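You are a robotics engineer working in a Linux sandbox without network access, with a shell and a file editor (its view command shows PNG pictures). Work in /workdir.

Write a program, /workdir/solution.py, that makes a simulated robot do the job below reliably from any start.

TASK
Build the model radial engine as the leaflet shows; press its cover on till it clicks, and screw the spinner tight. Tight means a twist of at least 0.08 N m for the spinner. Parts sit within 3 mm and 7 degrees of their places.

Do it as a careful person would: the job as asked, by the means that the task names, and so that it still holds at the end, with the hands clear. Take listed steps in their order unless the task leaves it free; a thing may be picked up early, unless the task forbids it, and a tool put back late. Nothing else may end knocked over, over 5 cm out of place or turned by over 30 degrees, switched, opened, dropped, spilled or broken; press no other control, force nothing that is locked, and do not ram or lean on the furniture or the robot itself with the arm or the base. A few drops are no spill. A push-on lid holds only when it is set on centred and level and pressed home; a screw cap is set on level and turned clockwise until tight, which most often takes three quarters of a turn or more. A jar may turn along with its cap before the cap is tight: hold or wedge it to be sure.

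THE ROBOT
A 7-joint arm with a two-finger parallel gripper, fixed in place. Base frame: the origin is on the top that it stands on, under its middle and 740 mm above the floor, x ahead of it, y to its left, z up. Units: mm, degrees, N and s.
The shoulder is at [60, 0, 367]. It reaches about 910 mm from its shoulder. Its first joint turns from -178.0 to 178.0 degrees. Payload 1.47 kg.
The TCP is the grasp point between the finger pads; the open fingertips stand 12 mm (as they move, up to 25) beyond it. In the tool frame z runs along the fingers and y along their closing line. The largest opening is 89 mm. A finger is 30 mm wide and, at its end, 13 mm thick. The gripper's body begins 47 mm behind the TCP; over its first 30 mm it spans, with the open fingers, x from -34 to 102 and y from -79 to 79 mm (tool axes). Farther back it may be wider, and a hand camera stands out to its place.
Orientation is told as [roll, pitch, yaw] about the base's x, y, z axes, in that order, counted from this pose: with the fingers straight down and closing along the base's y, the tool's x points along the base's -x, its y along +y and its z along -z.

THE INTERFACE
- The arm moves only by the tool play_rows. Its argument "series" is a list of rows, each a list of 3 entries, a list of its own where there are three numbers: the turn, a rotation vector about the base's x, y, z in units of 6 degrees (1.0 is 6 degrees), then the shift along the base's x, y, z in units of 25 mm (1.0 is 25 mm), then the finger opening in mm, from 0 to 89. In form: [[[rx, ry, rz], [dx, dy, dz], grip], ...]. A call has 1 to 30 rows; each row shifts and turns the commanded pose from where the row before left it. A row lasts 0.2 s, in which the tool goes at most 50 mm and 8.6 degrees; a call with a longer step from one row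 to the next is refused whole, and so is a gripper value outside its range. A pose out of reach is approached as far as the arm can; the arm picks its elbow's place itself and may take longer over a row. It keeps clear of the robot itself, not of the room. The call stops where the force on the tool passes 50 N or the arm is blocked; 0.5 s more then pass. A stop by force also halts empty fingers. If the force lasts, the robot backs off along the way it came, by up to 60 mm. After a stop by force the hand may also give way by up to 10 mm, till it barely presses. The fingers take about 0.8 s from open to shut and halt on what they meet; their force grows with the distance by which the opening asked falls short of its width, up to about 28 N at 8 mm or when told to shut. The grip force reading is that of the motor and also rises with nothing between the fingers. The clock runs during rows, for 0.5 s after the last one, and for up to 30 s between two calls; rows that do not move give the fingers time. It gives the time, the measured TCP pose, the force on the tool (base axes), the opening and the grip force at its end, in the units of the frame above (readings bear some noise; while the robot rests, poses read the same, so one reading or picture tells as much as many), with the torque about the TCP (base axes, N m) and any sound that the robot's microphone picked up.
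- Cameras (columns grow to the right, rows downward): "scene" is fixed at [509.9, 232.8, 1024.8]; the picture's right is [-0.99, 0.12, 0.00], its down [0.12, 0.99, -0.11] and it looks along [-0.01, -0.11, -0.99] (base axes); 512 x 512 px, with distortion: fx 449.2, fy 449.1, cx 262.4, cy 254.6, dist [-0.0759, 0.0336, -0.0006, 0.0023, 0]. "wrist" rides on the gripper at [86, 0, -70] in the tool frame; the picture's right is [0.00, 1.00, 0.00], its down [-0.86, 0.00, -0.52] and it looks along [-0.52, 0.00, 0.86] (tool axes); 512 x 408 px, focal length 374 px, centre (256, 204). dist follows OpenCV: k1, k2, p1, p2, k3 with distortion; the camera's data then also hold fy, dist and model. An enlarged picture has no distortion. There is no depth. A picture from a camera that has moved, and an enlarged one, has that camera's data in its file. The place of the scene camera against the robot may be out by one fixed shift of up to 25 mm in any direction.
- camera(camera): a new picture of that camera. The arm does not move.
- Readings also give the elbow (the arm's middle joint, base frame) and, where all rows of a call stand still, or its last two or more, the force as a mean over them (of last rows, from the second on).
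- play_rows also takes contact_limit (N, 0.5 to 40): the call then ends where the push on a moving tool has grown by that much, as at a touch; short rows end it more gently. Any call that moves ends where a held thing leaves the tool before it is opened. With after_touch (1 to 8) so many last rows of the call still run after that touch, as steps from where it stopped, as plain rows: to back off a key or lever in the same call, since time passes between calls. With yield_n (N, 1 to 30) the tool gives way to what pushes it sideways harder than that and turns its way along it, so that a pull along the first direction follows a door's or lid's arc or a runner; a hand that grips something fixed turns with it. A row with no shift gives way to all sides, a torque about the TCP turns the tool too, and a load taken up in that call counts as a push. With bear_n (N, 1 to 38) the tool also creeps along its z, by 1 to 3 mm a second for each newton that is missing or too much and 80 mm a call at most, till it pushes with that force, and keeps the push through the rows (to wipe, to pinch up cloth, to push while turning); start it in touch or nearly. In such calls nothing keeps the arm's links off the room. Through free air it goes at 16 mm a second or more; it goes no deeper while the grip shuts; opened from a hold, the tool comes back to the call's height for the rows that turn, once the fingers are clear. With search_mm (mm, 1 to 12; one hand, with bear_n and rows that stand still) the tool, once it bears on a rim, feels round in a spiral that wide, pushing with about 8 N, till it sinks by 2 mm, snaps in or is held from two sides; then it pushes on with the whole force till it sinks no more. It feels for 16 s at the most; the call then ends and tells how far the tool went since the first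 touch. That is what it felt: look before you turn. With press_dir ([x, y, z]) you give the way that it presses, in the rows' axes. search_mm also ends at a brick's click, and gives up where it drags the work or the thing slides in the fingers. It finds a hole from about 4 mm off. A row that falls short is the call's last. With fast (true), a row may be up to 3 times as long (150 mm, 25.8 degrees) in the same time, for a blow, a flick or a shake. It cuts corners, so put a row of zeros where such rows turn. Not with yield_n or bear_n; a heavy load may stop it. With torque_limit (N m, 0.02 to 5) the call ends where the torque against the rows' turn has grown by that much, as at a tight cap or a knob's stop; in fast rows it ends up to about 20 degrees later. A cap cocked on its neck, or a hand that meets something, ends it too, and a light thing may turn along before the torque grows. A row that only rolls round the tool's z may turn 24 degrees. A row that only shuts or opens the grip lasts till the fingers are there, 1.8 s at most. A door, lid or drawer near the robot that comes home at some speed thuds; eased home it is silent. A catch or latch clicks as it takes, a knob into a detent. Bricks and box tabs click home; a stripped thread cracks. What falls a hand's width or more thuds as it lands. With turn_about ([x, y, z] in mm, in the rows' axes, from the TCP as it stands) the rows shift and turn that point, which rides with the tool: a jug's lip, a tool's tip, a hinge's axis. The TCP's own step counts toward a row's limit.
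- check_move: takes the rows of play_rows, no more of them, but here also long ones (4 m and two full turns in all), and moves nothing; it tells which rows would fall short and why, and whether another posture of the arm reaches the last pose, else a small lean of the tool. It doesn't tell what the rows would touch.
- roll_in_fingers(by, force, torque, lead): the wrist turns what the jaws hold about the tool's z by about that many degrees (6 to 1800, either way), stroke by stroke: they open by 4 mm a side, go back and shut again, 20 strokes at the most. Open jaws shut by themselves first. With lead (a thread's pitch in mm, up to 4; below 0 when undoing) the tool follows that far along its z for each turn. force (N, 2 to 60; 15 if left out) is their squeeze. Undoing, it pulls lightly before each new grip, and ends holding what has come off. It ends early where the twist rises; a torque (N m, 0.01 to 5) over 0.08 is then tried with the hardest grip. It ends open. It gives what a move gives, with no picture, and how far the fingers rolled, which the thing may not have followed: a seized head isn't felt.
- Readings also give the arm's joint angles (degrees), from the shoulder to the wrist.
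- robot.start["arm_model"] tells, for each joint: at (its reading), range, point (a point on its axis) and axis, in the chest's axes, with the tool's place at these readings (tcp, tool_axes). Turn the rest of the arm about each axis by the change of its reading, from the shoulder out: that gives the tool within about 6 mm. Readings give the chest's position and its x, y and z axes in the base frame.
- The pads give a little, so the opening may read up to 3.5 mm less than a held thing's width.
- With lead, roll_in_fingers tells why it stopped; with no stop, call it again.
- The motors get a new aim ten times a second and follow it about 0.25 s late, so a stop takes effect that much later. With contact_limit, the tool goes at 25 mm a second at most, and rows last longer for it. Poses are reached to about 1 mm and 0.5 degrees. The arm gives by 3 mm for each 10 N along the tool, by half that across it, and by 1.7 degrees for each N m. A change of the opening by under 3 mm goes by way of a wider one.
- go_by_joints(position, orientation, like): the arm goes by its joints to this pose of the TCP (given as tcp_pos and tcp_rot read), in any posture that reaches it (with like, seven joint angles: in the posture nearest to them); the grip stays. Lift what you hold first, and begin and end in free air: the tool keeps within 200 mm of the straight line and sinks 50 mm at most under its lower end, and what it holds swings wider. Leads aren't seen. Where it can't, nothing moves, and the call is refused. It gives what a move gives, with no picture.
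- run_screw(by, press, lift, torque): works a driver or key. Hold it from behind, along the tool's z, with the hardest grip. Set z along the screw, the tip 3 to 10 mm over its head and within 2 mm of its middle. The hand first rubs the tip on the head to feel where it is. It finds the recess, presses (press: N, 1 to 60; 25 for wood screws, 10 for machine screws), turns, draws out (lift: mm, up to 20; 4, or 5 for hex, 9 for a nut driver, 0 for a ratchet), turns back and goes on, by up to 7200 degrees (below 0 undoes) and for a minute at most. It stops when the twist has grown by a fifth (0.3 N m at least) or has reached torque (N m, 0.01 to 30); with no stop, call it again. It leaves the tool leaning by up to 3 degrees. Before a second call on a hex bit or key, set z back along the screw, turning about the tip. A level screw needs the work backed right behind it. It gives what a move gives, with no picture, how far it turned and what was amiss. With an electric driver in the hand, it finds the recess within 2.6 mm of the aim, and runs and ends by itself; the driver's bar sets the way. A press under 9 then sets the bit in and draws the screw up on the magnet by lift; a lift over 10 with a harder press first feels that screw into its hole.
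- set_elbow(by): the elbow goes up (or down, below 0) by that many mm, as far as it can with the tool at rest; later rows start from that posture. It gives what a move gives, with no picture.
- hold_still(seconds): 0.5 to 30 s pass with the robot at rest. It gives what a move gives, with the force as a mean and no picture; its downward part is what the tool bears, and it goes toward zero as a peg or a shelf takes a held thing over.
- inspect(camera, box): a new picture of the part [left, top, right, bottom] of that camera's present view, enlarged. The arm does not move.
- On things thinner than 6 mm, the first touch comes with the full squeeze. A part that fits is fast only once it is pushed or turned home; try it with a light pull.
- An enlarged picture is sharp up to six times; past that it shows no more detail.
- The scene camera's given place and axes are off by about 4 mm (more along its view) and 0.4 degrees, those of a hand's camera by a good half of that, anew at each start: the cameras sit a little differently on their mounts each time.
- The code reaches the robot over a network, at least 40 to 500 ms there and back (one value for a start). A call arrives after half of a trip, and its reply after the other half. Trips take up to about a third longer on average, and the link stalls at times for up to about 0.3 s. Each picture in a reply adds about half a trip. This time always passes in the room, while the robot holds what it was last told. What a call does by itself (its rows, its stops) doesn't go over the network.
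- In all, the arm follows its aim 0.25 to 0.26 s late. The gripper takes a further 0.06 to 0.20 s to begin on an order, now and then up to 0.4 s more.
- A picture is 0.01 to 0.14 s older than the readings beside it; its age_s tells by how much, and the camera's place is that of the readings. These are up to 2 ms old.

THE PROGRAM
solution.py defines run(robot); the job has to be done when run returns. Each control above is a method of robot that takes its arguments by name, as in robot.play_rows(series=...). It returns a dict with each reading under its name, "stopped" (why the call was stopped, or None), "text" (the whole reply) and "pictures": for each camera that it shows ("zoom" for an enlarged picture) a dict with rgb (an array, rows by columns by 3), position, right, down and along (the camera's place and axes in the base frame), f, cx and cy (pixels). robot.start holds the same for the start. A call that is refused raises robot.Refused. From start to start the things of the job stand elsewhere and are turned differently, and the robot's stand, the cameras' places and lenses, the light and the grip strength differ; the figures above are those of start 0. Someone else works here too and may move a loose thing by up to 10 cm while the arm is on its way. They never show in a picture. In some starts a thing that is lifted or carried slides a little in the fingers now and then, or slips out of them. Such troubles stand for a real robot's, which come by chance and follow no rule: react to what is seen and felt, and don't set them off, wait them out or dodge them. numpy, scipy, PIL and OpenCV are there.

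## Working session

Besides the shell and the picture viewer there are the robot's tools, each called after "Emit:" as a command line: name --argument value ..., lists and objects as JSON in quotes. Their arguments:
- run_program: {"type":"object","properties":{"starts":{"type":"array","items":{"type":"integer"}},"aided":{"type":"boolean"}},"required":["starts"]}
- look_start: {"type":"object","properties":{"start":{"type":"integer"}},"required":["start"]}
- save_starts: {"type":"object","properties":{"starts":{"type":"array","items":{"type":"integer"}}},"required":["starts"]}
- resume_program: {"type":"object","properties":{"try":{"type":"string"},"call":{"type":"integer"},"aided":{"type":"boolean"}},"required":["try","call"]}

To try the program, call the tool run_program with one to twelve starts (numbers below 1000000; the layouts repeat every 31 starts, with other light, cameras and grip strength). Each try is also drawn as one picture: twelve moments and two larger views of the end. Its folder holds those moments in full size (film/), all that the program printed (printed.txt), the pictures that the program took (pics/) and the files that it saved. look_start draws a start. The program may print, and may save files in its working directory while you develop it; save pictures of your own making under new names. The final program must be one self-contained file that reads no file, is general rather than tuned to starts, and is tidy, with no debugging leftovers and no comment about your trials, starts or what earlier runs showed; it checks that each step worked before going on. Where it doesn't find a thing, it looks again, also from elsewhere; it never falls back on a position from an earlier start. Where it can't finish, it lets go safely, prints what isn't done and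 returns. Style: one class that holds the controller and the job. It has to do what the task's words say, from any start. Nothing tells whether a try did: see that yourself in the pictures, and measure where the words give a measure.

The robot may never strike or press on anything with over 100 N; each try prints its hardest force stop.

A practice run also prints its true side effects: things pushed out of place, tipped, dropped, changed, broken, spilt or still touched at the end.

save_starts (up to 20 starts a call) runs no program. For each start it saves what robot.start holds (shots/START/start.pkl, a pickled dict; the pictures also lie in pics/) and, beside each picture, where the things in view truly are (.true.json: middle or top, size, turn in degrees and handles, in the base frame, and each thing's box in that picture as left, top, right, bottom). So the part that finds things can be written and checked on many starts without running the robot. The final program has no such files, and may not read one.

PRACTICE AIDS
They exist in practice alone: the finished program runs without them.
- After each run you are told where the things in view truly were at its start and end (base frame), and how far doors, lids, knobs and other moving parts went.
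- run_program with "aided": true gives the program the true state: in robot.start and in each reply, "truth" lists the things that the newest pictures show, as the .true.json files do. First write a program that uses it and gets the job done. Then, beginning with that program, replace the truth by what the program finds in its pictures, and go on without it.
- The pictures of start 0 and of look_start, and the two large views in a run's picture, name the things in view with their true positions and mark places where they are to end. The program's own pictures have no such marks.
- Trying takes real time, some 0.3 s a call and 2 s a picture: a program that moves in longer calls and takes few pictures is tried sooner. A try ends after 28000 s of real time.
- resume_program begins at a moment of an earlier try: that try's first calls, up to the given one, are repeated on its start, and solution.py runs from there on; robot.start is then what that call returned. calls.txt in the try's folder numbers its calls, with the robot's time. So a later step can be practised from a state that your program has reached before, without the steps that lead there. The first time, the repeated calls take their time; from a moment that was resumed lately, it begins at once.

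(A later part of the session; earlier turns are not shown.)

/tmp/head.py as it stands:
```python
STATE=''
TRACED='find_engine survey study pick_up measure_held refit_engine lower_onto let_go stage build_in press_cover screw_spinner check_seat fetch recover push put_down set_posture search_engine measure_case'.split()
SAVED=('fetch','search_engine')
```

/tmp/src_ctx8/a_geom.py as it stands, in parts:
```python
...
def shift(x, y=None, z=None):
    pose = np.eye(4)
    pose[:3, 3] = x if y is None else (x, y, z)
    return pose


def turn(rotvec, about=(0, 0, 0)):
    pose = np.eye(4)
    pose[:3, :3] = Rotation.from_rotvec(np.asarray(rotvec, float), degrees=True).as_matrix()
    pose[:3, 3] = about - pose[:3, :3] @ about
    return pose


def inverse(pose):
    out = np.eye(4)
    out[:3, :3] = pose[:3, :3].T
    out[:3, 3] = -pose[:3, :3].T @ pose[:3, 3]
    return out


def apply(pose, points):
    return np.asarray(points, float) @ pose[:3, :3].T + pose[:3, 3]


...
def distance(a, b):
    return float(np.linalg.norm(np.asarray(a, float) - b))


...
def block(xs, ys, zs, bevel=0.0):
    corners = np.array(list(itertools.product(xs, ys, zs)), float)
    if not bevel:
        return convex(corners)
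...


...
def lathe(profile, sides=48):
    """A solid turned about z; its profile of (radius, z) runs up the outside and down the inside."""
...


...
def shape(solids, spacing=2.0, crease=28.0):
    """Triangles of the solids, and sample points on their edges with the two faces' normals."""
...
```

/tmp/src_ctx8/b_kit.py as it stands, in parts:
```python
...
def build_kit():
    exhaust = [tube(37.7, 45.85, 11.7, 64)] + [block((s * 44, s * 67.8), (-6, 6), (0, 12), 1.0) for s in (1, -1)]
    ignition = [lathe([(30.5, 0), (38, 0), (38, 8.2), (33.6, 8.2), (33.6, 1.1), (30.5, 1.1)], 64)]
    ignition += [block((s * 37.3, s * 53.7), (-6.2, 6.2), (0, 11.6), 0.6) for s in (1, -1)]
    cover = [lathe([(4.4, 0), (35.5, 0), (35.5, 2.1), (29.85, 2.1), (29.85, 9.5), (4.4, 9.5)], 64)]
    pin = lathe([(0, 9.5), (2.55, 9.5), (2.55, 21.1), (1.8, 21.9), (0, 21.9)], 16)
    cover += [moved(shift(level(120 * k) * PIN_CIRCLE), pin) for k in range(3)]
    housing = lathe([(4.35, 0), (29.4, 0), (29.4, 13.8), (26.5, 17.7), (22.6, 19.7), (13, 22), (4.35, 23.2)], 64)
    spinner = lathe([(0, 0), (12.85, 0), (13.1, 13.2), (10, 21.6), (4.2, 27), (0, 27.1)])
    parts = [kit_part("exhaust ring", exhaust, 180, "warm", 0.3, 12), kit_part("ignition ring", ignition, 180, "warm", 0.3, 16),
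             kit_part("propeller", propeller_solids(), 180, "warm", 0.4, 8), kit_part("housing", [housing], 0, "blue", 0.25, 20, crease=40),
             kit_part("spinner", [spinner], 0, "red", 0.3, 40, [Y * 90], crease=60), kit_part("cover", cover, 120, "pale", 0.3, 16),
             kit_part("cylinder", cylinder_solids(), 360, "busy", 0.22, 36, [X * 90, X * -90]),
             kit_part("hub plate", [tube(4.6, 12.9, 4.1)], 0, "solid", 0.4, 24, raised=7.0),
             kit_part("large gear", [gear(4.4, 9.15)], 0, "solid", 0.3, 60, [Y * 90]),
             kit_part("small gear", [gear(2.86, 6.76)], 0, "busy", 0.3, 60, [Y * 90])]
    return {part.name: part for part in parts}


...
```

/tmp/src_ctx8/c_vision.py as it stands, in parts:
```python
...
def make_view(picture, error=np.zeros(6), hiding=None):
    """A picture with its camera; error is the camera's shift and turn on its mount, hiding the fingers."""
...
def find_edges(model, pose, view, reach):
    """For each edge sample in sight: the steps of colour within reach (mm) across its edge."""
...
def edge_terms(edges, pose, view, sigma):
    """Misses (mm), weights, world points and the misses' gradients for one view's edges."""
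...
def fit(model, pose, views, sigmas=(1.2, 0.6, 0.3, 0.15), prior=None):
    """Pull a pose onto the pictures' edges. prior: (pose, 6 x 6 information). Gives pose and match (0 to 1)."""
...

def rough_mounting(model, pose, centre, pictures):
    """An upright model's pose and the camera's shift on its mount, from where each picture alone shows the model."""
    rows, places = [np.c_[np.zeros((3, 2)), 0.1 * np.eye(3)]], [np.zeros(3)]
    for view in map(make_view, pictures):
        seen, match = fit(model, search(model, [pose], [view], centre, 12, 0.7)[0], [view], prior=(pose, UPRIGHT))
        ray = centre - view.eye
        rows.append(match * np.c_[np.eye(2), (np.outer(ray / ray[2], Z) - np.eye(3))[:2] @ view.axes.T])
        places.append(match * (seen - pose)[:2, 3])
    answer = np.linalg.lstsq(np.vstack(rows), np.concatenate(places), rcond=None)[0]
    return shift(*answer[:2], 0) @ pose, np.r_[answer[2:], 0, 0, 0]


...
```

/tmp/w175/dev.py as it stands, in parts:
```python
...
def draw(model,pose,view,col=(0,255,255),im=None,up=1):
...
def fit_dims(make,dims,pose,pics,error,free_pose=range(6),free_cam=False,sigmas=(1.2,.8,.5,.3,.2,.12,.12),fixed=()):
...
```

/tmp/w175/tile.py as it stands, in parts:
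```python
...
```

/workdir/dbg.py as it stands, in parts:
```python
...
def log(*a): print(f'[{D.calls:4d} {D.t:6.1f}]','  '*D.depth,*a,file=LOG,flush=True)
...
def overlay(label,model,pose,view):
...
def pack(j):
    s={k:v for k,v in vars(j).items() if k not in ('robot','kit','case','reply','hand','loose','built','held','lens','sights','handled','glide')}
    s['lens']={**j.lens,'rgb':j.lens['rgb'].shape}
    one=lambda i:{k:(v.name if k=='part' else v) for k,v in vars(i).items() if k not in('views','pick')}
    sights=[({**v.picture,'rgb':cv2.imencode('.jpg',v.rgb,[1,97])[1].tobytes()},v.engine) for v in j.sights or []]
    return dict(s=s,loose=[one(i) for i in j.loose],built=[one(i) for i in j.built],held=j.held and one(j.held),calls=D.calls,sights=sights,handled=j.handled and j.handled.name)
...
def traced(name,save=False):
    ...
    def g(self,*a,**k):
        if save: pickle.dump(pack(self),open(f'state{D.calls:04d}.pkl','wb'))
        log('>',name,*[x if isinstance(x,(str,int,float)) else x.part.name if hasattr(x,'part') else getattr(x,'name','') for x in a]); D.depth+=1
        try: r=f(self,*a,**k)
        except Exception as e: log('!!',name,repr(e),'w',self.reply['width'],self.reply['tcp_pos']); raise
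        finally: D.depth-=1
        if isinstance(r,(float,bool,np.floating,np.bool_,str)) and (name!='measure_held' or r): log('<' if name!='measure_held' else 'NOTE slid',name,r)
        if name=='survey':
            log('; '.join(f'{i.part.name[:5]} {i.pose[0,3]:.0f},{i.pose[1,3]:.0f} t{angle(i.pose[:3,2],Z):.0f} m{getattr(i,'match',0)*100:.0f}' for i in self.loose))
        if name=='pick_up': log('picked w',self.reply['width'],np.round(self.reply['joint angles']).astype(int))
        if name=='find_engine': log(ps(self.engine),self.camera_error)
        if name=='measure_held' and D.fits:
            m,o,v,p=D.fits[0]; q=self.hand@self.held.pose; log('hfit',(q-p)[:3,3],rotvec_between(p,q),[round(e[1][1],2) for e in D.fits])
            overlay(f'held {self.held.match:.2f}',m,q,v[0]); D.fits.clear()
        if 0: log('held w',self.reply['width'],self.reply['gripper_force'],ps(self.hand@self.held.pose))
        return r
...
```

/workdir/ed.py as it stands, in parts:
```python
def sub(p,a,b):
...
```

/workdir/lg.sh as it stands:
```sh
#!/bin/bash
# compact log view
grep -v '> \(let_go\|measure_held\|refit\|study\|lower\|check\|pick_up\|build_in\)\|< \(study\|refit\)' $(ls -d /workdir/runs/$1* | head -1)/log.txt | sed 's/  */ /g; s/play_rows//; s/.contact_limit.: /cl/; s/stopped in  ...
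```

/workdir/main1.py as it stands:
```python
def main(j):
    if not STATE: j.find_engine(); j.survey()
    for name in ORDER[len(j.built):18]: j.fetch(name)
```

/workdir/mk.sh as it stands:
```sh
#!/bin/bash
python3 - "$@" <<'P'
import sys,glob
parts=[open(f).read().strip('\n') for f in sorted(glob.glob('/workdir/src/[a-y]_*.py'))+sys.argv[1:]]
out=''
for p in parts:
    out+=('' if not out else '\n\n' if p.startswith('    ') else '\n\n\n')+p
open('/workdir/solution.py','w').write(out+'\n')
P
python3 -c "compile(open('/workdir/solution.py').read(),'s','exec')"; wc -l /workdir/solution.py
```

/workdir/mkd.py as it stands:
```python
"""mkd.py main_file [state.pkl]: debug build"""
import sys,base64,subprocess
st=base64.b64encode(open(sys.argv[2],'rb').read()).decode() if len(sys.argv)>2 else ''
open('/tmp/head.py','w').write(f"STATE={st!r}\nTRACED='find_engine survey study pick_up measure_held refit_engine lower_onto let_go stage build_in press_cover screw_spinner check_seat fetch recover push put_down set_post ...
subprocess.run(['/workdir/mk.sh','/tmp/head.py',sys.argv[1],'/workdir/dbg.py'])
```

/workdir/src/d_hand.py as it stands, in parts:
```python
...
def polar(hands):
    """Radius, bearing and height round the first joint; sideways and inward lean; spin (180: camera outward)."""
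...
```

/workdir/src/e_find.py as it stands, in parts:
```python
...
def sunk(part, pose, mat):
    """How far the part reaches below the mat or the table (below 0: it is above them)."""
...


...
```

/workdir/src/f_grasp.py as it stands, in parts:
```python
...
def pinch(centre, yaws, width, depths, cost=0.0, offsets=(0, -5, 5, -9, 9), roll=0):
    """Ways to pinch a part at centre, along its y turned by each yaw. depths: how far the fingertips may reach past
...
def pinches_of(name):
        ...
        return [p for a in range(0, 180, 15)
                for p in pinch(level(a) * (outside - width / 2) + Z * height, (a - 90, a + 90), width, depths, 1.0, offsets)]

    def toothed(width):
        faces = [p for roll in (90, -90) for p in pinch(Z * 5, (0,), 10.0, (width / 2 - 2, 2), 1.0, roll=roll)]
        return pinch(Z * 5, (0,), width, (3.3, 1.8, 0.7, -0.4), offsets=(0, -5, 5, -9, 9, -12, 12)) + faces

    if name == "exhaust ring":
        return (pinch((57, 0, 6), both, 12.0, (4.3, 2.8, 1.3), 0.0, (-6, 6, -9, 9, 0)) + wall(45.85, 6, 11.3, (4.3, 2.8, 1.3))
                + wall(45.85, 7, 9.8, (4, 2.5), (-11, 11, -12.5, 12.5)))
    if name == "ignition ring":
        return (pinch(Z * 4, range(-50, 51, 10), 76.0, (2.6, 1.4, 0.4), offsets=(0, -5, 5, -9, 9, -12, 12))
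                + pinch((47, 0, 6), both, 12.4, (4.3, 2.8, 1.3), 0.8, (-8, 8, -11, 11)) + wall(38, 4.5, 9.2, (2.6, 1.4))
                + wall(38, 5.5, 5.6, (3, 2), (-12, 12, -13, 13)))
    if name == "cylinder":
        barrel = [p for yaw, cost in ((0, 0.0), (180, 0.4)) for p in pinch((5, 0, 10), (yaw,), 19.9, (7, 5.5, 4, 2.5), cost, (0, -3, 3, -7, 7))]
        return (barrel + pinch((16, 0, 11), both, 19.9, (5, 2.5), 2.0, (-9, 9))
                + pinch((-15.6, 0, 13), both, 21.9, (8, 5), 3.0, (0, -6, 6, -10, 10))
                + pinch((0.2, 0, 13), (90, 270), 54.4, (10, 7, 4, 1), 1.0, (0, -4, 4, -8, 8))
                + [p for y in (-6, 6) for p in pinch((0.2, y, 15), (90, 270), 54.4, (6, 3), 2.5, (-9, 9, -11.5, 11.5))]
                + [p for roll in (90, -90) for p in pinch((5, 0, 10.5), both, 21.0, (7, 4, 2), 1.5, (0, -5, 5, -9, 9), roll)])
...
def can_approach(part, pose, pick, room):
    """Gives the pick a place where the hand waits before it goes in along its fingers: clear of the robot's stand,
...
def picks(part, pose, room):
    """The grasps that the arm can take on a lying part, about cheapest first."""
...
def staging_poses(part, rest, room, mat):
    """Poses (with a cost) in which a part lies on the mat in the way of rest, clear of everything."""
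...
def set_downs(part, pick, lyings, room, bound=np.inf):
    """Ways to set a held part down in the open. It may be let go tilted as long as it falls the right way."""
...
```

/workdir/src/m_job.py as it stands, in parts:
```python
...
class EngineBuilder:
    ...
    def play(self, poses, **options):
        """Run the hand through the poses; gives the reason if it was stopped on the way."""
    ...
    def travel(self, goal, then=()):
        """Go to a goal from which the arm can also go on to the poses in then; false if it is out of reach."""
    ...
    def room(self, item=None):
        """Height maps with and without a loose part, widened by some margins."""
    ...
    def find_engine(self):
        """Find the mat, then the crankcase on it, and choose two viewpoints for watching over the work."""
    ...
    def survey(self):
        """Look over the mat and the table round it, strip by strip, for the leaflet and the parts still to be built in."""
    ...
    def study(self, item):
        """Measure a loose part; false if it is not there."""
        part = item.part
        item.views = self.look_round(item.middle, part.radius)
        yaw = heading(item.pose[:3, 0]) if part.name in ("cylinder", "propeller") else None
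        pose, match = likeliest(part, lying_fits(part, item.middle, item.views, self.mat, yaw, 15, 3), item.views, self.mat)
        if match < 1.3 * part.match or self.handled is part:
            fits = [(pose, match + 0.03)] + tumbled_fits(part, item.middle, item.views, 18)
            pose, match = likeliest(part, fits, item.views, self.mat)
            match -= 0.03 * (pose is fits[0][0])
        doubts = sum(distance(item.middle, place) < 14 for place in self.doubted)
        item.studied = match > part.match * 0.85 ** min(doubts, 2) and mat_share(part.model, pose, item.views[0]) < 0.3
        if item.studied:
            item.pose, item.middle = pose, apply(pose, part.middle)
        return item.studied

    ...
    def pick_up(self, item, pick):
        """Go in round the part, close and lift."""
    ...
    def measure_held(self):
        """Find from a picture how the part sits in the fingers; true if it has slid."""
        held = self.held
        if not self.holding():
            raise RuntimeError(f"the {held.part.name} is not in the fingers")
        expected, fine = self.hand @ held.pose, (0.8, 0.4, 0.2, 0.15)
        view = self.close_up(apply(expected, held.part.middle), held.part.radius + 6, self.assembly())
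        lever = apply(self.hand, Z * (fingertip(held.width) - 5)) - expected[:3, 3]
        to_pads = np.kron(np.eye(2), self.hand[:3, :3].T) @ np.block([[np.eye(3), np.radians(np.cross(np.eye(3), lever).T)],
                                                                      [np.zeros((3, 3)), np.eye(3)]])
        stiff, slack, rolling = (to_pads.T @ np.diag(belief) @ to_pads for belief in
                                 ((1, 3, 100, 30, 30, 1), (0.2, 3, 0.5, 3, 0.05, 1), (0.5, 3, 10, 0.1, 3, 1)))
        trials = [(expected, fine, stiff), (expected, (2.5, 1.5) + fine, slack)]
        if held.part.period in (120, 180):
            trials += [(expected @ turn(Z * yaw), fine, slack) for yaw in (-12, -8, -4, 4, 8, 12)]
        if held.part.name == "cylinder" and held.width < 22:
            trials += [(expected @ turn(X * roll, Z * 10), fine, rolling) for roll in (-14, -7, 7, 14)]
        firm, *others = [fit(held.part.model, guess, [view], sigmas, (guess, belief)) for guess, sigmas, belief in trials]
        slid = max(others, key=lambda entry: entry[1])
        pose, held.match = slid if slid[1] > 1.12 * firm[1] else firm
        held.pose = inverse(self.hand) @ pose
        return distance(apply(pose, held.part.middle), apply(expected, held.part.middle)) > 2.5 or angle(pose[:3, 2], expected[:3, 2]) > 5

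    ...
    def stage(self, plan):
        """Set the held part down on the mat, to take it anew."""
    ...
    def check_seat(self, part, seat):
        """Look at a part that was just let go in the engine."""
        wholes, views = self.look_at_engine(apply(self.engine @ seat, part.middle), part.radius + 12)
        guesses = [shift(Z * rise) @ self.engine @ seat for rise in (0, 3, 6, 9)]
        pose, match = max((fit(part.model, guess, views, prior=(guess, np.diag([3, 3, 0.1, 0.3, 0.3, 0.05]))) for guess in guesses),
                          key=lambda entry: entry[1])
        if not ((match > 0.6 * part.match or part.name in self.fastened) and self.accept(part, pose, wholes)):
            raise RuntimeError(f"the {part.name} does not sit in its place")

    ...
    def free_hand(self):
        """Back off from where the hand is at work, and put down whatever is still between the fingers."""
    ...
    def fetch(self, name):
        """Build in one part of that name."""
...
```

View /tmp/a.jpg

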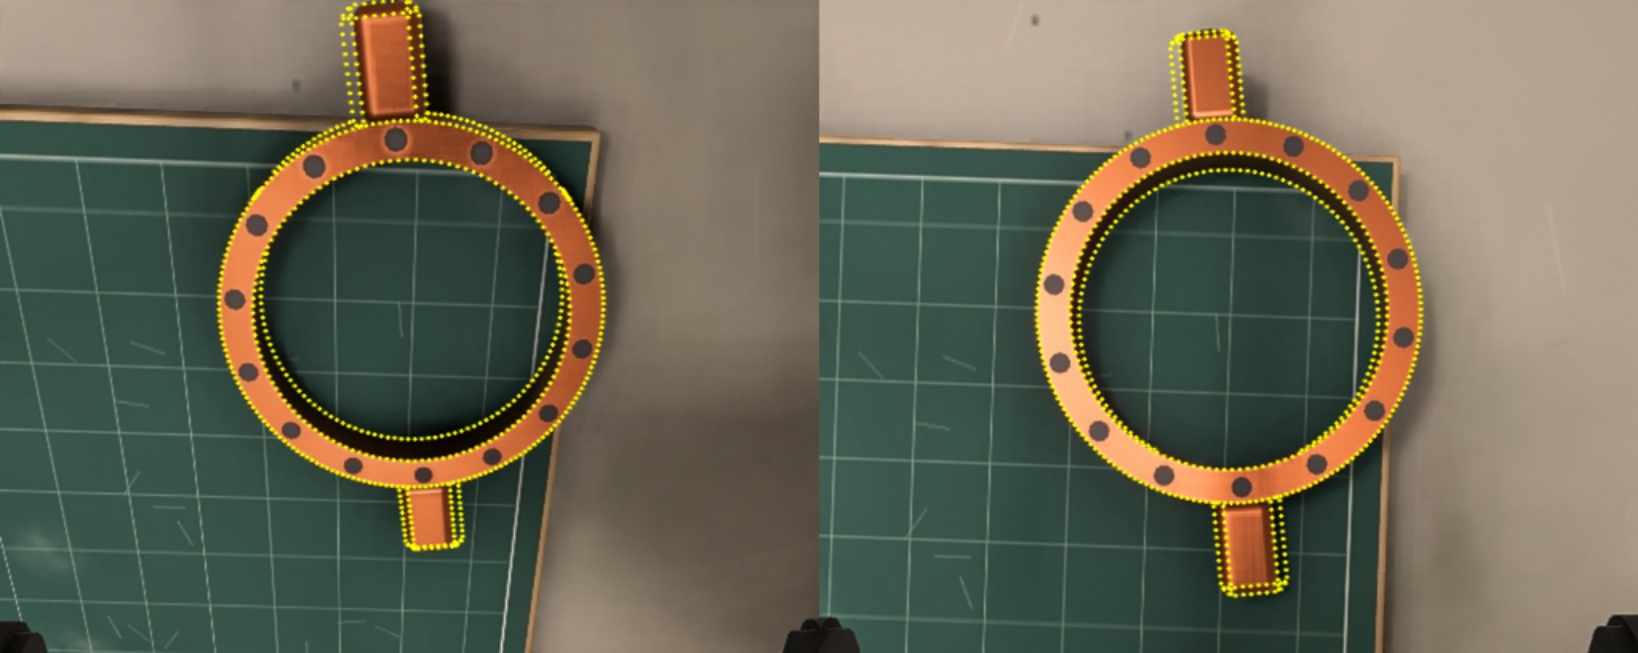

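```bash
cd /workdir && cat > t19.py <<'E'
from dev import *
def make(w=6.5,b=1.2,L=53.7,h=11.6):
    return shape([lathe([(30.5, 0), (38, 0), (38, 8.2), (33.6, 8.2), (33.6, 1.1), (30.5, 1.1)], 64)]+[block((s*36.3,s*L),(-w,w),(0,h),b) for s in(1,-1)],2)
n=0; ims=[]
for f in sorted(glob.glob('runs/03*/study*.pkl')):
    d=pickle.load(open(f,'rb'))
    if d['name']!='ignition ring': continue
    pics=[p for p,_ in d['views']]; n+=1
    dims,pose,err=fit_dims(make,dict(w=6.5,b=1.2,L=53.7,h=11.6),d['out'][0],pics,d['err'],sigmas=(.3,.2,.12,.12))
    ims+=[draw(make(**dims),pose,make_view(p,err),up=1) for p in pics]
    if n>4: break
if ims: cv2.imwrite('/tmp/a.jpg',cv2.resize(np.hstack(ims[:2]),None,fx=1.6,fy=1.6))
E
python3 t19.py
```

```text
[754.76 178.29  10.24] yaw 43.88 tilt 0.15 err [ 0.11  0.52  3.71 -0.09 -0.19 -0.09] match [0.58 0.5 ] rms 0.148
{'w': 6.45, 'b': 0.93, 'L': 54.0, 'h': 11.2}
[793.65 165.97   7.5 ] yaw 13.69 tilt 7.88 err [-2.48  0.08 -3.21  0.04 -0.04  0.21] match [0.61 0.55] rms 0.144
{'w': 6.55, 'b': 1.11, 'L': 53.94, 'h': 11.11}
[829.17  56.64   8.91] yaw 12.45 tilt 9.57 err [ 0.67 -0.56 -3.08 -0.2   0.01  0.06] match [0.61 0.54] rms 0.141
{'w': 6.57, 'b': 1.18, 'L': 54.02, 'h': 11.04}
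[709.84  60.89  10.18] yaw 161.51 tilt 0.11 err [ 0.61  1.04  0.35 -0.23  0.06 -0.12] match [0.61 0.57] rms 0.148
{'w': 6.56, 'b': 1.02, 'L': 53.97, 'h': 11.42}
[826.79 242.6    9.36] yaw 98.38 tilt 12.87 err [ 1.16 -0.31  1.9  -0.05  0.19 -0.46] match [0.57 0.57] rms 0.148
{'w': 6.42, 'b': 1.24, 'L': 53.84, 'h': 12.02}
```

```bash
cd /workdir && python3 - <<'E'
from ed import *
sub('src/b_kit.py','block((s * 44, s * 67.8), (-6, 6), (0, 12), 1.0)','block((s * 42, s * 68.1), (-7, 7), (0, 11.6), 2.3)')
sub('src/b_kit.py','block((s * 37.3, s * 53.7), (-6.2, 6.2), (0, 11.6), 0.6)','block((s * 36.3, s * 54), (-6.5, 6.5), (0, 11.3), 1.1)')
sub('src/f_grasp.py','pinch((57, 0, 6), both, 12.0,','pinch((57, 0, 6), both, 14.0,')
sub('src/f_grasp.py','pinch((47, 0, 6), both, 12.4,','pinch((47, 0, 6), both, 13.0,')
sub('src/c_vision.py','''def rough_mounting(''','''def evidence(model, pose, views):
    """How many of the shape's edge samples the pictures bear out; unlike the match, it does not grow by hiding some."""
    return sum(edge_terms(e, pose, v, 0.15)[1].sum() for v in views if (e := find_edges(model, pose, v, 0.5)) is not None)


def rough_mounting(''')
s=open('src/m_job.py').read()
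a=s.index('        if held.part.period in (120, 180):\n            trials'); b=s.index('        return distance(apply(pose, held.part.middle)')
s=s[:a]+'''        if held.part.period in (120, 180) and distance(expected[:2, 3], self.hand[:2, 3]) < 25:
            trials += [(expected @ turn(Z * yaw), fine, slack) for yaw in (-12, -8, -4, 4, 8, 12)]
        if held.part.name == "cylinder" and held.width < 22:
            trials += [(expected @ turn(X * roll, Z * 10), fine, rolling) for roll in (-14, -7, 7, 14)]
        poses = [fit(held.part.model, guess, [view], sigmas, (guess, belief))[0] for guess, sigmas, belief in trials]
        pose = max(poses, key=lambda pose: evidence(held.part.model, pose, [view]) * (1.12 if pose is poses[0] else 1))
        held.pose = inverse(self.hand) @ pose
'''+s[b:]
open('src/m_job.py','w').write(s)
sub('src/m_job.py','''        guesses = [shift(Z * rise) @ self.engine @ seat for rise in (0, 3, 6, 9)]
''','''        guesses = [shift(Z * rise) @ self.engine @ seat for rise in (0, 3, 6, 9)]
        guesses += [guesses[0] @ turn(Z * yaw) for yaw in (-18, -12, -6, 6, 12, 18) if part.period in (120, 180)]
''')
sub('src/m_job.py','''            item.pose, item.middle = pose, apply(pose, part.middle)
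        return''','''            item.pose = shift(Z * np.clip(sunk(part, pose, self.mat), 0, 1.5)) @ pose
            item.middle = apply(item.pose, part.middle)
        return''')
sub('dbg.py',"""[round(e[1][1],2) for e in D.fits])
            overlay(f'held {self.held.match:.2f}',m,q,v[0])""","""round(o[1],2),[round(evidence(m,e[1][0],v)) for e in D.fits])
            overlay(f'held {o[1]:.2f}',m,q,v[0])""")
sub('dbg.py',"'handled','glide')","'handled','glide','options','go_in')")
E
cat > main8.py <<'E'
def force_stage(j,item,rest):
    part=item.part; assert j.study(item); room=j.room(item); ly=[(rest,90 if rest[2,2]<0.9 else 0,*staging_poses(part,rest,room,j.mat))]; plans=[]; seen=set()
    for pick in picks(part,item.pose,room):
        if pick.style not in seen and can_approach(part,item.pose,pick,room):
            seen.add(pick.style); plans+=set_downs(part,pick,ly,room)
            if len(plans)>3: break
    plan=min(plans,key=lambda p:p.cost); j.opening=plan.pick.opening; log('NOTE forced',part.name,polar(plan.pick.hand).round(),polar(plan.berth@plan.pick.grasp).round(),plan.pick.grasp[:3,3])
    assert j.travel(plan.pick.hover); j.pick_up(item,plan.pick); j.stage(plan); return j.loose[-1]
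def main(j):
    if not STATE: j.find_engine(); j.survey()
    item=next(i for i in j.loose if i.part.name=='hub plate')
    item=force_stage(j,item,np.eye(4)); D.verbose=True; go=j.go_in
    for down in (0,0,0.8,0.8,1.5,1.5):
        def deeper(item,pick):
            hand=go(item,pick)
            if down: j.play([shift(-Z*down)@j.aim]*3)
            return hand
        j.go_in=deeper; log('NOTE down',down)
        try: item=force_stage(j,item,np.eye(4))
        except Exception as e:
            log('NOTE hub failed',repr(e)); j.free_hand(); j.survey(); item=next(i for i in j.loose if i.part.name=='hub plate')
    D.verbose=False; j.go_in=go
    j.fetch('exhaust ring')
    cyl=sorted((i for i in j.loose if i.part.name=='cylinder'),key=lambda i:abs(polar(i.pose)[0]-480)); keep=j.loose
    item=force_stage(j,cyl[0],turn(X*90)); item=force_stage(j,item,turn(Y*-2.5)@turn(X*180))
    others=[i.middle for i in j.loose if i.part.name=='cylinder' and i is not item]
    opts=j.options; j.options=lambda part:((i,p) for i,p in opts(part) if all(distance(i.middle,o)>10 for o in others))
    j.fetch('cylinder')
E
python3 mkd.py main8.py
```

```text
2000 /workdir/solution.py
```

Emit:
run_program --starts '[39,62]'

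```text
start 39: the program ran to its end; ended at 729 s after 325 calls; force stops 0; side effects: none; picture: runs/040_start39/film.png
truly, at the start (base frame, mm): exhaust ring middle [727.0, 27.0, 16.0], turned 6.0 degrees; finned cylinder middle [290.0, 304.0, 21.0], turned -102.0 degrees; finned cylinder middle [569.0, 111.0, 21.0], turned -3.0 degrees; finned cylinder middle [353.0, 74.0, 21.0], turned -79.0 degrees; finned cylinder middle [418.0, 64.0, 21.0], turned 148.0 degrees; finned cylinder middle [252.0, 140.0, 21.0], turned -176.0 degrees; finned cylinder middle [196.0, 90.0, 21.0], turned -95.0 degrees; finned cylinder middle [264.0, 69.0, 21.0], turned -42.0 degrees; ignition ring middle [755.0, 178.0, 16.0], turned 44.0 degrees; large gear middle [730.0, 336.0, 5.0], turned 41.0 degrees; small gear middle [593.0, 204.0, 15.0], turned 102.0 degrees; small gear middle [612.0, 303.0, 15.0], turned 153.0 degrees; small gear middle [379.0, 324.0, 5.0], turned 148.0 degrees; gear housing middle [486.0, 298.0, 22.0], turned -134.0 degrees; propeller middle [280.0, 13.0, 16.0], turned -180.0 degrees; hub plate middle [476.0, 35.0, 19.0], turned -180.0 degrees
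truly, at the end (base frame, mm): exhaust ring middle [471.0, 171.0, 32.0], turned 1.0 degrees; finned cylinder middle [292.0, 304.0, 21.0], turned -102.0 degrees; finned cylinder middle [431.0, 138.0, 56.0], turned -141.0 degrees; finned cylinder middle [353.0, 74.0, 21.0], turned -79.0 degrees; finned cylinder middle [418.0, 64.0, 21.0], turned 148.0 degrees; finned cylinder middle [252.0, 140.0, 21.0], turned -176.0 degrees; finned cylinder middle [196.0, 90.0, 21.0], turned -95.0 degrees; finned cylinder middle [264.0, 69.0, 21.0], turned -42.0 degrees; ignition ring middle [755.0, 178.0, 16.0], turned 44.0 degrees; large gear middle [730.0, 336.0, 5.0], turned 41.0 degrees; small gear middle [593.0, 204.0, 15.0], turned 102.0 degrees; small gear middle [612.0, 303.0, 15.0], turned 153.0 degrees; small gear middle [379.0, 324.0, 5.0], turned 148.0 degrees; gear housing middle [486.0, 298.0, 22.0], turned -134.0 degrees; propeller middle [280.0, 13.0, 16.0], turned 180.0 degrees; hub plate middle [336.0, 240.0, 12.0], turned -95.0 degrees
built 2 robot t 727.9 real 781 calls 325

start 62: the program ran to its end; ended at 684 s after 324 calls; force stops 0; side effects: none; picture: runs/040_start62/film.png
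truly, at the start (base frame, mm): exhaust ring middle [774.0, -77.0, 16.0], turned 169.0 degrees; finned cylinder middle [486.0, 175.0, 21.0], turned 170.0 degrees; finned cylinder middle [243.0, -38.0, 21.0], turned 33.0 degrees; finned cylinder middle [454.0, 235.0, 11.0], turned 164.0 degrees; finned cylinder middle [354.0, 166.0, 21.0], turned 123.0 degrees; finned cylinder middle [365.0, 10.0, 21.0], turned -29.0 degrees; finned cylinder middle [330.0, 72.0, 21.0], turned 167.0 degrees; finned cylinder middle [274.0, 170.0, 21.0], turned 166.0 degrees; ignition ring middle [594.0, 207.0, 16.0], turned -167.0 degrees; large gear middle [653.0, -113.0, 15.0], turned -135.0 degrees; small gear middle [407.0, 184.0, 15.0], turned 51.0 degrees; small gear middle [437.0, 132.0, 15.0], turned 147.0 degrees; small gear middle [673.0, -68.0, 15.0], turned -165.0 degrees; gear housing middle [683.0, 111.0, 22.0], turned 90.0 degrees; propeller middle [330.0, -87.0, 16.0], turned 180.0 degrees; hub plate middle [526.0, -65.0, 19.0], turned 180.0 degrees
truly, at the end (base frame, mm): exhaust ring middle [519.0, 70.0, 32.0], turned -179.0 degrees; finned cylinder middle [471.0, 82.0, 56.0], turned 167.0 degrees; finned cylinder middle [243.0, -38.0, 21.0], turned 33.0 degrees; finned cylinder middle [454.0, 235.0, 11.0], turned 164.0 degrees; finned cylinder middle [354.0, 166.0, 21.0], turned 123.0 degrees; finned cylinder middle [365.0, 10.0, 21.0], turned -29.0 degrees; finned cylinder middle [330.0, 72.0, 21.0], turned 167.0 degrees; finned cylinder middle [274.0, 170.0, 21.0], turned 166.0 degrees; ignition ring middle [594.0, 207.0, 16.0], turned -167.0 degrees; large gear middle [653.0, -113.0, 15.0], turned -135.0 degrees; small gear middle [407.0, 184.0, 15.0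], turned 52.0 degrees; small gear middle [437.0, 132.0, 15.0], turned 147.0 degrees; small gear middle [673.0, -68.0, 15.0], turned -165.0 degrees; gear housing middle [683.0, 111.0, 22.0], turned 90.0 degrees; propeller middle [330.0, -87.0, 16.0], turned -180.0 degrees; hub plate middle [639.0, -5.0, 12.0], turned -163.0 degrees
built 2 robot t 683.4 real 786 calls 324
```

```bash
cd /workdir && for s in 39 62; do ./lg.sh 040_start$s 150 | grep "NOTE\|picked\|!!\|hfit\|SEAT\|plan \|locate cyl" | grep -v "forced hub"; done
```

```text
[50 97.1] picked w 25.9 [-16 23 19 130 -10 38 8]
[53 100.8] hfit [-0.33 -0.47 -0.05] [-0.03 0.02 -0.14] 0.51 [95, 104]
[57 110.9] NOTE down 0
[70 137.5] picked w 25.5 [-6 16 42 149 -30 23 3]
[73 139.8] hfit [0.54 -0.13 -0.] [-0.01 0. -0.12] 0.52 [99, 104]
[77 150.3] NOTE down 0
[90 176.3] picked w 25.4 [-8 17 43 149 -33 22 19]
[93 178.3] hfit [-0.12 -1.14 -0.05] [0.97 -1.05 0.02] 0.48 [90, 103]
[97 188.6] NOTE down 0.8
[114 223.1] picked w 25.1 [39 12 1 149 0 20 23]
[117 225.9] hfit [-0.63 -1.14 0.17] [1.03 -1.24 -0.02] 0.51 [93, 105]
[121 236.9] NOTE down 0.8
[135 264.9] picked w 25.2 [32 12 7 150 -5 20 2]
[138 266.9] hfit [0.24 -0.13 -0.] [-0. 0. -0.06] 0.54 [98, 100]
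[142 277.1] NOTE down 1.5
[156 305.9] picked w 25.8 [35 12 5 150 -2 19 10]
[159 308.3] hfit [-0.26 -0.91 0.01] [0. -0.01 0.03] 0.51 [100, 108]
[163 318.8] NOTE down 1.5
[177 349.1] picked w 25.5 [32 12 8 150 -5 19 3]
[180 351.1] hfit [0.09 -1.13 0.05] [0.67 -0.67 0.07] 0.52 [97, 110]
[190 370.2] plan plan exhaust ring seat cost 0.4 (0.3) w14.0 o11 [605. 2. 37. 0. 0. 185.] [387. 26. 53. -0. -0. 154.] tcp [63. 0. 27.] t0.2
[197 386.4] picked w 14.1 [6 44 -5 93 5 44 -8]
[200 390.5] hfit [0.45 0.14 -0.02] [0.01 0.02 -0.11] 0.54 [173, 176]
[214 413.1] SEAT [-0.68 -0.64 0.05] yaw 0.5 tilt 0.3 [0.59] True 0
[220 423.3] locate cylinder [569.53 111.01 10.79] yaw -3.3 tilt 0.7 m 0.37 off [-0.5 -0.19 1.28] sunk -0.48 green 0.02
[220 423.3] NOTE forced cylinder [522. 13. 45. -10. 2. 254.] [578. 7. 39. -6. -52. 173.] [0.2 3.71 34.06]
[227 441.6] picked w 54.5 [18 32 -2 112 -13 40 -59]
[230 446.5] hfit [0.57 0.57 -0.82] [-0.01 -0.71 0.13] 0.31 [171, 219]
[240 463.1] locate cylinder [658.42 67.83 20.88] yaw -86.4 tilt 93.2 m 0.33 off [-5.14 0.72 -0.68] sunk 0.65 green 0.02
[240 463.1] NOTE forced cylinder [599. 6. 38. 2. 7. 177.] [586. 6. 39. 6. -52. 190.] [0.2 16.71 1.93]
[247 505.6] picked w 54.3 [0 48 8 84 -4 55 4]
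[250 509.4] hfit [-0.21 0.06 -0.29] [0.22 0.05 -0.23] 0.37 [146, 162]
[260 526.2] locate cylinder [646.78 64.82 10.11] yaw -76.8 tilt 3.8 m 0.19 off [-6.61 -1.07 -0.2] sunk 1.73 green 0.06
[260 526.2] NOTE tumbled cylinder [646.56 65.95 30.5] yaw -76.3 tilt 176.3 m 0.29 off [-6.22 -1.17 -0.97] sunk 1.27 green 0.04
[260 526.2] plan plan cylinder stage cost 20.5 (2.5) w54.4 o11 [602. 7. 38. -5. 9. 187.] [584. 6. 40. 9. -61. 189.] tcp [0.2 -11.6 -6.7] t3.2
[267 569.6] picked w 54.2 [11 51 -4 78 -1 60 -4]
[270 573.6] hfit [0.27 0.34 -1.15] [0.12 -0.62 0.36] 0.31 [140, 175]
[280 590.7] locate cylinder [636.6 62.49 20.17] yaw -77.2 tilt 90.3 m 0.30 off [-6.05 -1.63 -0.83] sunk 0.47 green 0.02
[280 590.7] plan plan cylinder stage cost 8.4 (1.6) w54.4 o11 [596. 6. 39. 0. 10. 187.] [583. 7. 38. -6. -52. 173.] tcp [0.2 -18.1 16.2] t6.0
[280 590.7] plan plan cylinder stage cost 8.4 (1.8) w54.4 o11 [597. 6. 42. 0. 10. 187.] [546. 12. 40. 2. -52. 183.] tcp [0.2 -21.1 16.7] t6.0
[280 590.7] plan plan cylinder stage cost 8.5 (1.9) w54.4 o11 [600. 6. 38. 0. 10. 187.] [551. 12. 41. 2. -52. 183.] tcp [0.2 -17.4 20.1] t6.0
[280 590.7] plan plan cylinder stage cost 8.6 (2.2) w54.4 o11 [604. 6. 37. 0. 10. 187.] [585. 6. 42. 9. -61. 189.] tcp [0.2 -16.7 24.1] t6.0
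[280 590.7] plan plan cylinder stage cost 8.6 (1.9) w54.4 o11 [600. 6. 38. 0. 10. 187.] [583. 6. 38. 9. -61. 189.] tcp [0.2 -17.4 20.1] t6.0
[280 590.7] plan plan cylinder stage cost 8.6 (3.1) w54.4 o11 [600. 6. 41. -1. 20. 187.] [546. 12. 39. 2. -52. 183.] tcp [0.2 -20.1 20.3] t6.0
[287 633.7] picked w 54.2 [10 66 -8 52 6 83 -9]
[290 637.8] hfit [0.3 0.38 -0.93] [-0.14 -0.19 0.1] 0.31 [174, 206]
[300 654.6] locate cylinder [607.41 122.04 10.77] yaw -70.7 tilt 1.0 m 0.32 off [-1.37 -0.13 0.77] sunk -0.32 green 0.04
[300 654.6] plan plan cylinder seat cost 0.3 (0.2) w19.9 o11 [562. 12. 39. -1. 0. 277.] [391. 20. 73. 0. -0. 199.] tcp [5. 0. 28.4] t0.2
[307 699.9] picked w 19.8 [13 37 0 106 -1 38 -96]
[310 704.5] hfit [1.17 0.44 -0.18] [0.67 -0.92 -0.47] 0.29 [136, 160, 89, 113, 145, 105]
[325 727.9] SEAT [-0.38 0.24 -0.06] yaw -0.0 tilt 2.1 [0.38] True 0
[50 92.8] picked w 25.8 [-34 23 22 137 -23 15 8]
[53 95.5] hfit [-0.44 0.45 0.04] [0. -0.02 0.02] 0.55 [110, 115]
[57 105.2] NOTE down 0
[70 128.2] picked w 25.5 [-19 42 21 100 -22 43 12]
[73 130.1] hfit [-0.48 0.42 0.] [0. 0.01 -0.] 0.52 [99, 110]
[77 140.1] NOTE down 0
[90 163.7] picked w 25.9 [-20 42 23 100 -22 43 11]
[93 165.6] hfit [-0.22 0.61 0.25] [0.08 -1.85 0.15] 0.48 [93, 104]
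[97 175.5] NOTE down 0.8
[111 199.7] picked w 26.2 [-21 43 24 100 -23 44 17]
[114 201.6] hfit [-0.59 0.54 0.] [0.01 0.02 0.13] 0.47 [93, 104]
[118 211.7] NOTE down 0.8
[132 236.7] picked w 25.5 [-17 42 19 99 -18 42 37]
[135 239.4] hfit [-0.82 0.92 0.06] [-0.03 -1.81 -0.02] 0.42 [80, 104]
[139 249.2] NOTE down 1.5
[153 274.0] picked w 25.6 [-20 42 22 100 -22 44 18]
[156 275.8] hfit [-0.7 0.61 0.01] [0.01 0.02 0.11] 0.49 [95, 106]
[160 285.7] NOTE down 1.5
[174 313.1] picked w 25.7 [-21 43 23 100 -22 43 20]
[177 315.0] hfit [-0.01 0.45 -0.11] [-0.03 -1.68 0.07] 0.42 [82, 105]
[187 330.7] plan plan exhaust ring seat cost 0.4 (0.3) w14.0 o11 [655. -6. 37. 0. 0. 175.] [403. 10. 53. 0. 0. 170.] tcp [63. 0. 27.] t0.1
[194 345.6] picked w 14.2 [-21 56 21 76 -22 53 16]
[197 349.6] NOTE slid measure_held True
[197 349.6] hfit [-0.32 0.5 -4.08] [0.15 3.39 0.21] 0.2 [62, 166]
[211 371.5] SEAT [0.94 0.39 0.96] yaw 0.3 tilt 0.6 [0.41] True 0
[217 380.3] locate cylinder [486.78 176.14 9.95] yaw 170.3 tilt 0.5 m 0.35 off [1.03 1.42 0.67] sunk 0.3 green 0.01
[217 380.3] NOTE forced cylinder [460. 22. 41. 9. -5. 58.] [676. -4. 37. 4. -52. 184.] [0.2 3.19 31.1]
[224 400.4] picked w 54.7 [-4 23 22 135 2 20 114]
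[227 405.7] hfit [0.32 1.3 0.41] [0.07 -0.07 0.27] 0.23 [127, 194]
[237 422.1] locate cylinder [756. -46.42 20.82] yaw -85.5 tilt 92.9 m 0.32 off [-5.4 0.78 -0.65] sunk 0.59 green 0.02
[237 422.1] NOTE forced cylinder [692. -4. 40. 2. -3. 188.] [679. -4. 37. 3. -62. 186.] [0.2 18.38 5.]
[244 464.4] picked w 54.6 [-20 62 26 65 -25 56 2]
[247 467.9] hfit [0.38 1.03 -1.05] [0.18 0.94 -0.35] 0.31 [133, 155]
[257 484.6] locate cylinder [752.35 -44.42 18.75] yaw -92.0 tilt 90.6 m 0.18 off [-9.09 3.96 -2.22] sunk 2.18 green 0.08
[257 484.6] NOTE tumbled cylinder [741.96 -44.45 30.51] yaw -92.3 tilt 176.8 m 0.29 off [-8.92 2.95 -0.95] sunk 1.12 green 0.04
[257 484.6] plan plan cylinder stage cost 20.8 (3.2) w54.4 o11 [676. -4. 40. -2. -40. 183.] [422. -6. 39. -2. 22. 186.] tcp [0.2 7.6 -8.5] t2.7
[264 527.8] picked w 54.4 [16 52 -31 110 -41 -25 51]
[267 531.5] hfit [0.7 0.49 -0.3] [0.03 -0. 0.06] 0.35 [114, 111]
[277 547.1] locate cylinder [488.77 -41.33 20.46] yaw -92.2 tilt 89.6 m 0.32 off [11.36 0.44 -0.41] sunk 0.1 green 0.06
[277 547.1] plan plan cylinder stage cost 8.1 (2.5) w54.4 o11 [407. -6. 39. 3. -29. 183.] [422. -6. 42. -4. 41. 186.] tcp [0.2 18.5 23.7] t7.8
[284 589.7] picked w 55.1 [8 24 -23 163 -24 -38 16]
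[287 593.6] hfit [-0.04 1.09 0.03] [0.17 -0. 0.2] 0.29 [123, 116]
[297 610.0] locate cylinder [469.28 -39.81 9.84] yaw -94.4 tilt 0.4 m 0.35 off [2.54 1.56 -0.16] sunk 0.27 green 0.08
[297 610.0] plan plan cylinder seat cost 0.4 (0.2) w19.9 o11 [412. -6. 39. -0. 0. 272.] [414. 12. 74. 0. 0. 156.] tcp [5. 0. 28.4] t0.1
[304 654.5] picked w 20.1 [-57 26 47 138 -41 30 -62]
[307 659.0] hfit [-0.43 0.71 0.01] [-0.01 -0.05 0.37] 0.34 [145, 150, 48, 108, 126, 83]
[324 683.4] SEAT [-0.18 -0.33 0.27] yaw -0.1 tilt 0.9 [0.28] True 0
```

```bash
cd /workdir
python3 mkd.py main1.py
```

```text
1975 /workdir/solution.py
```

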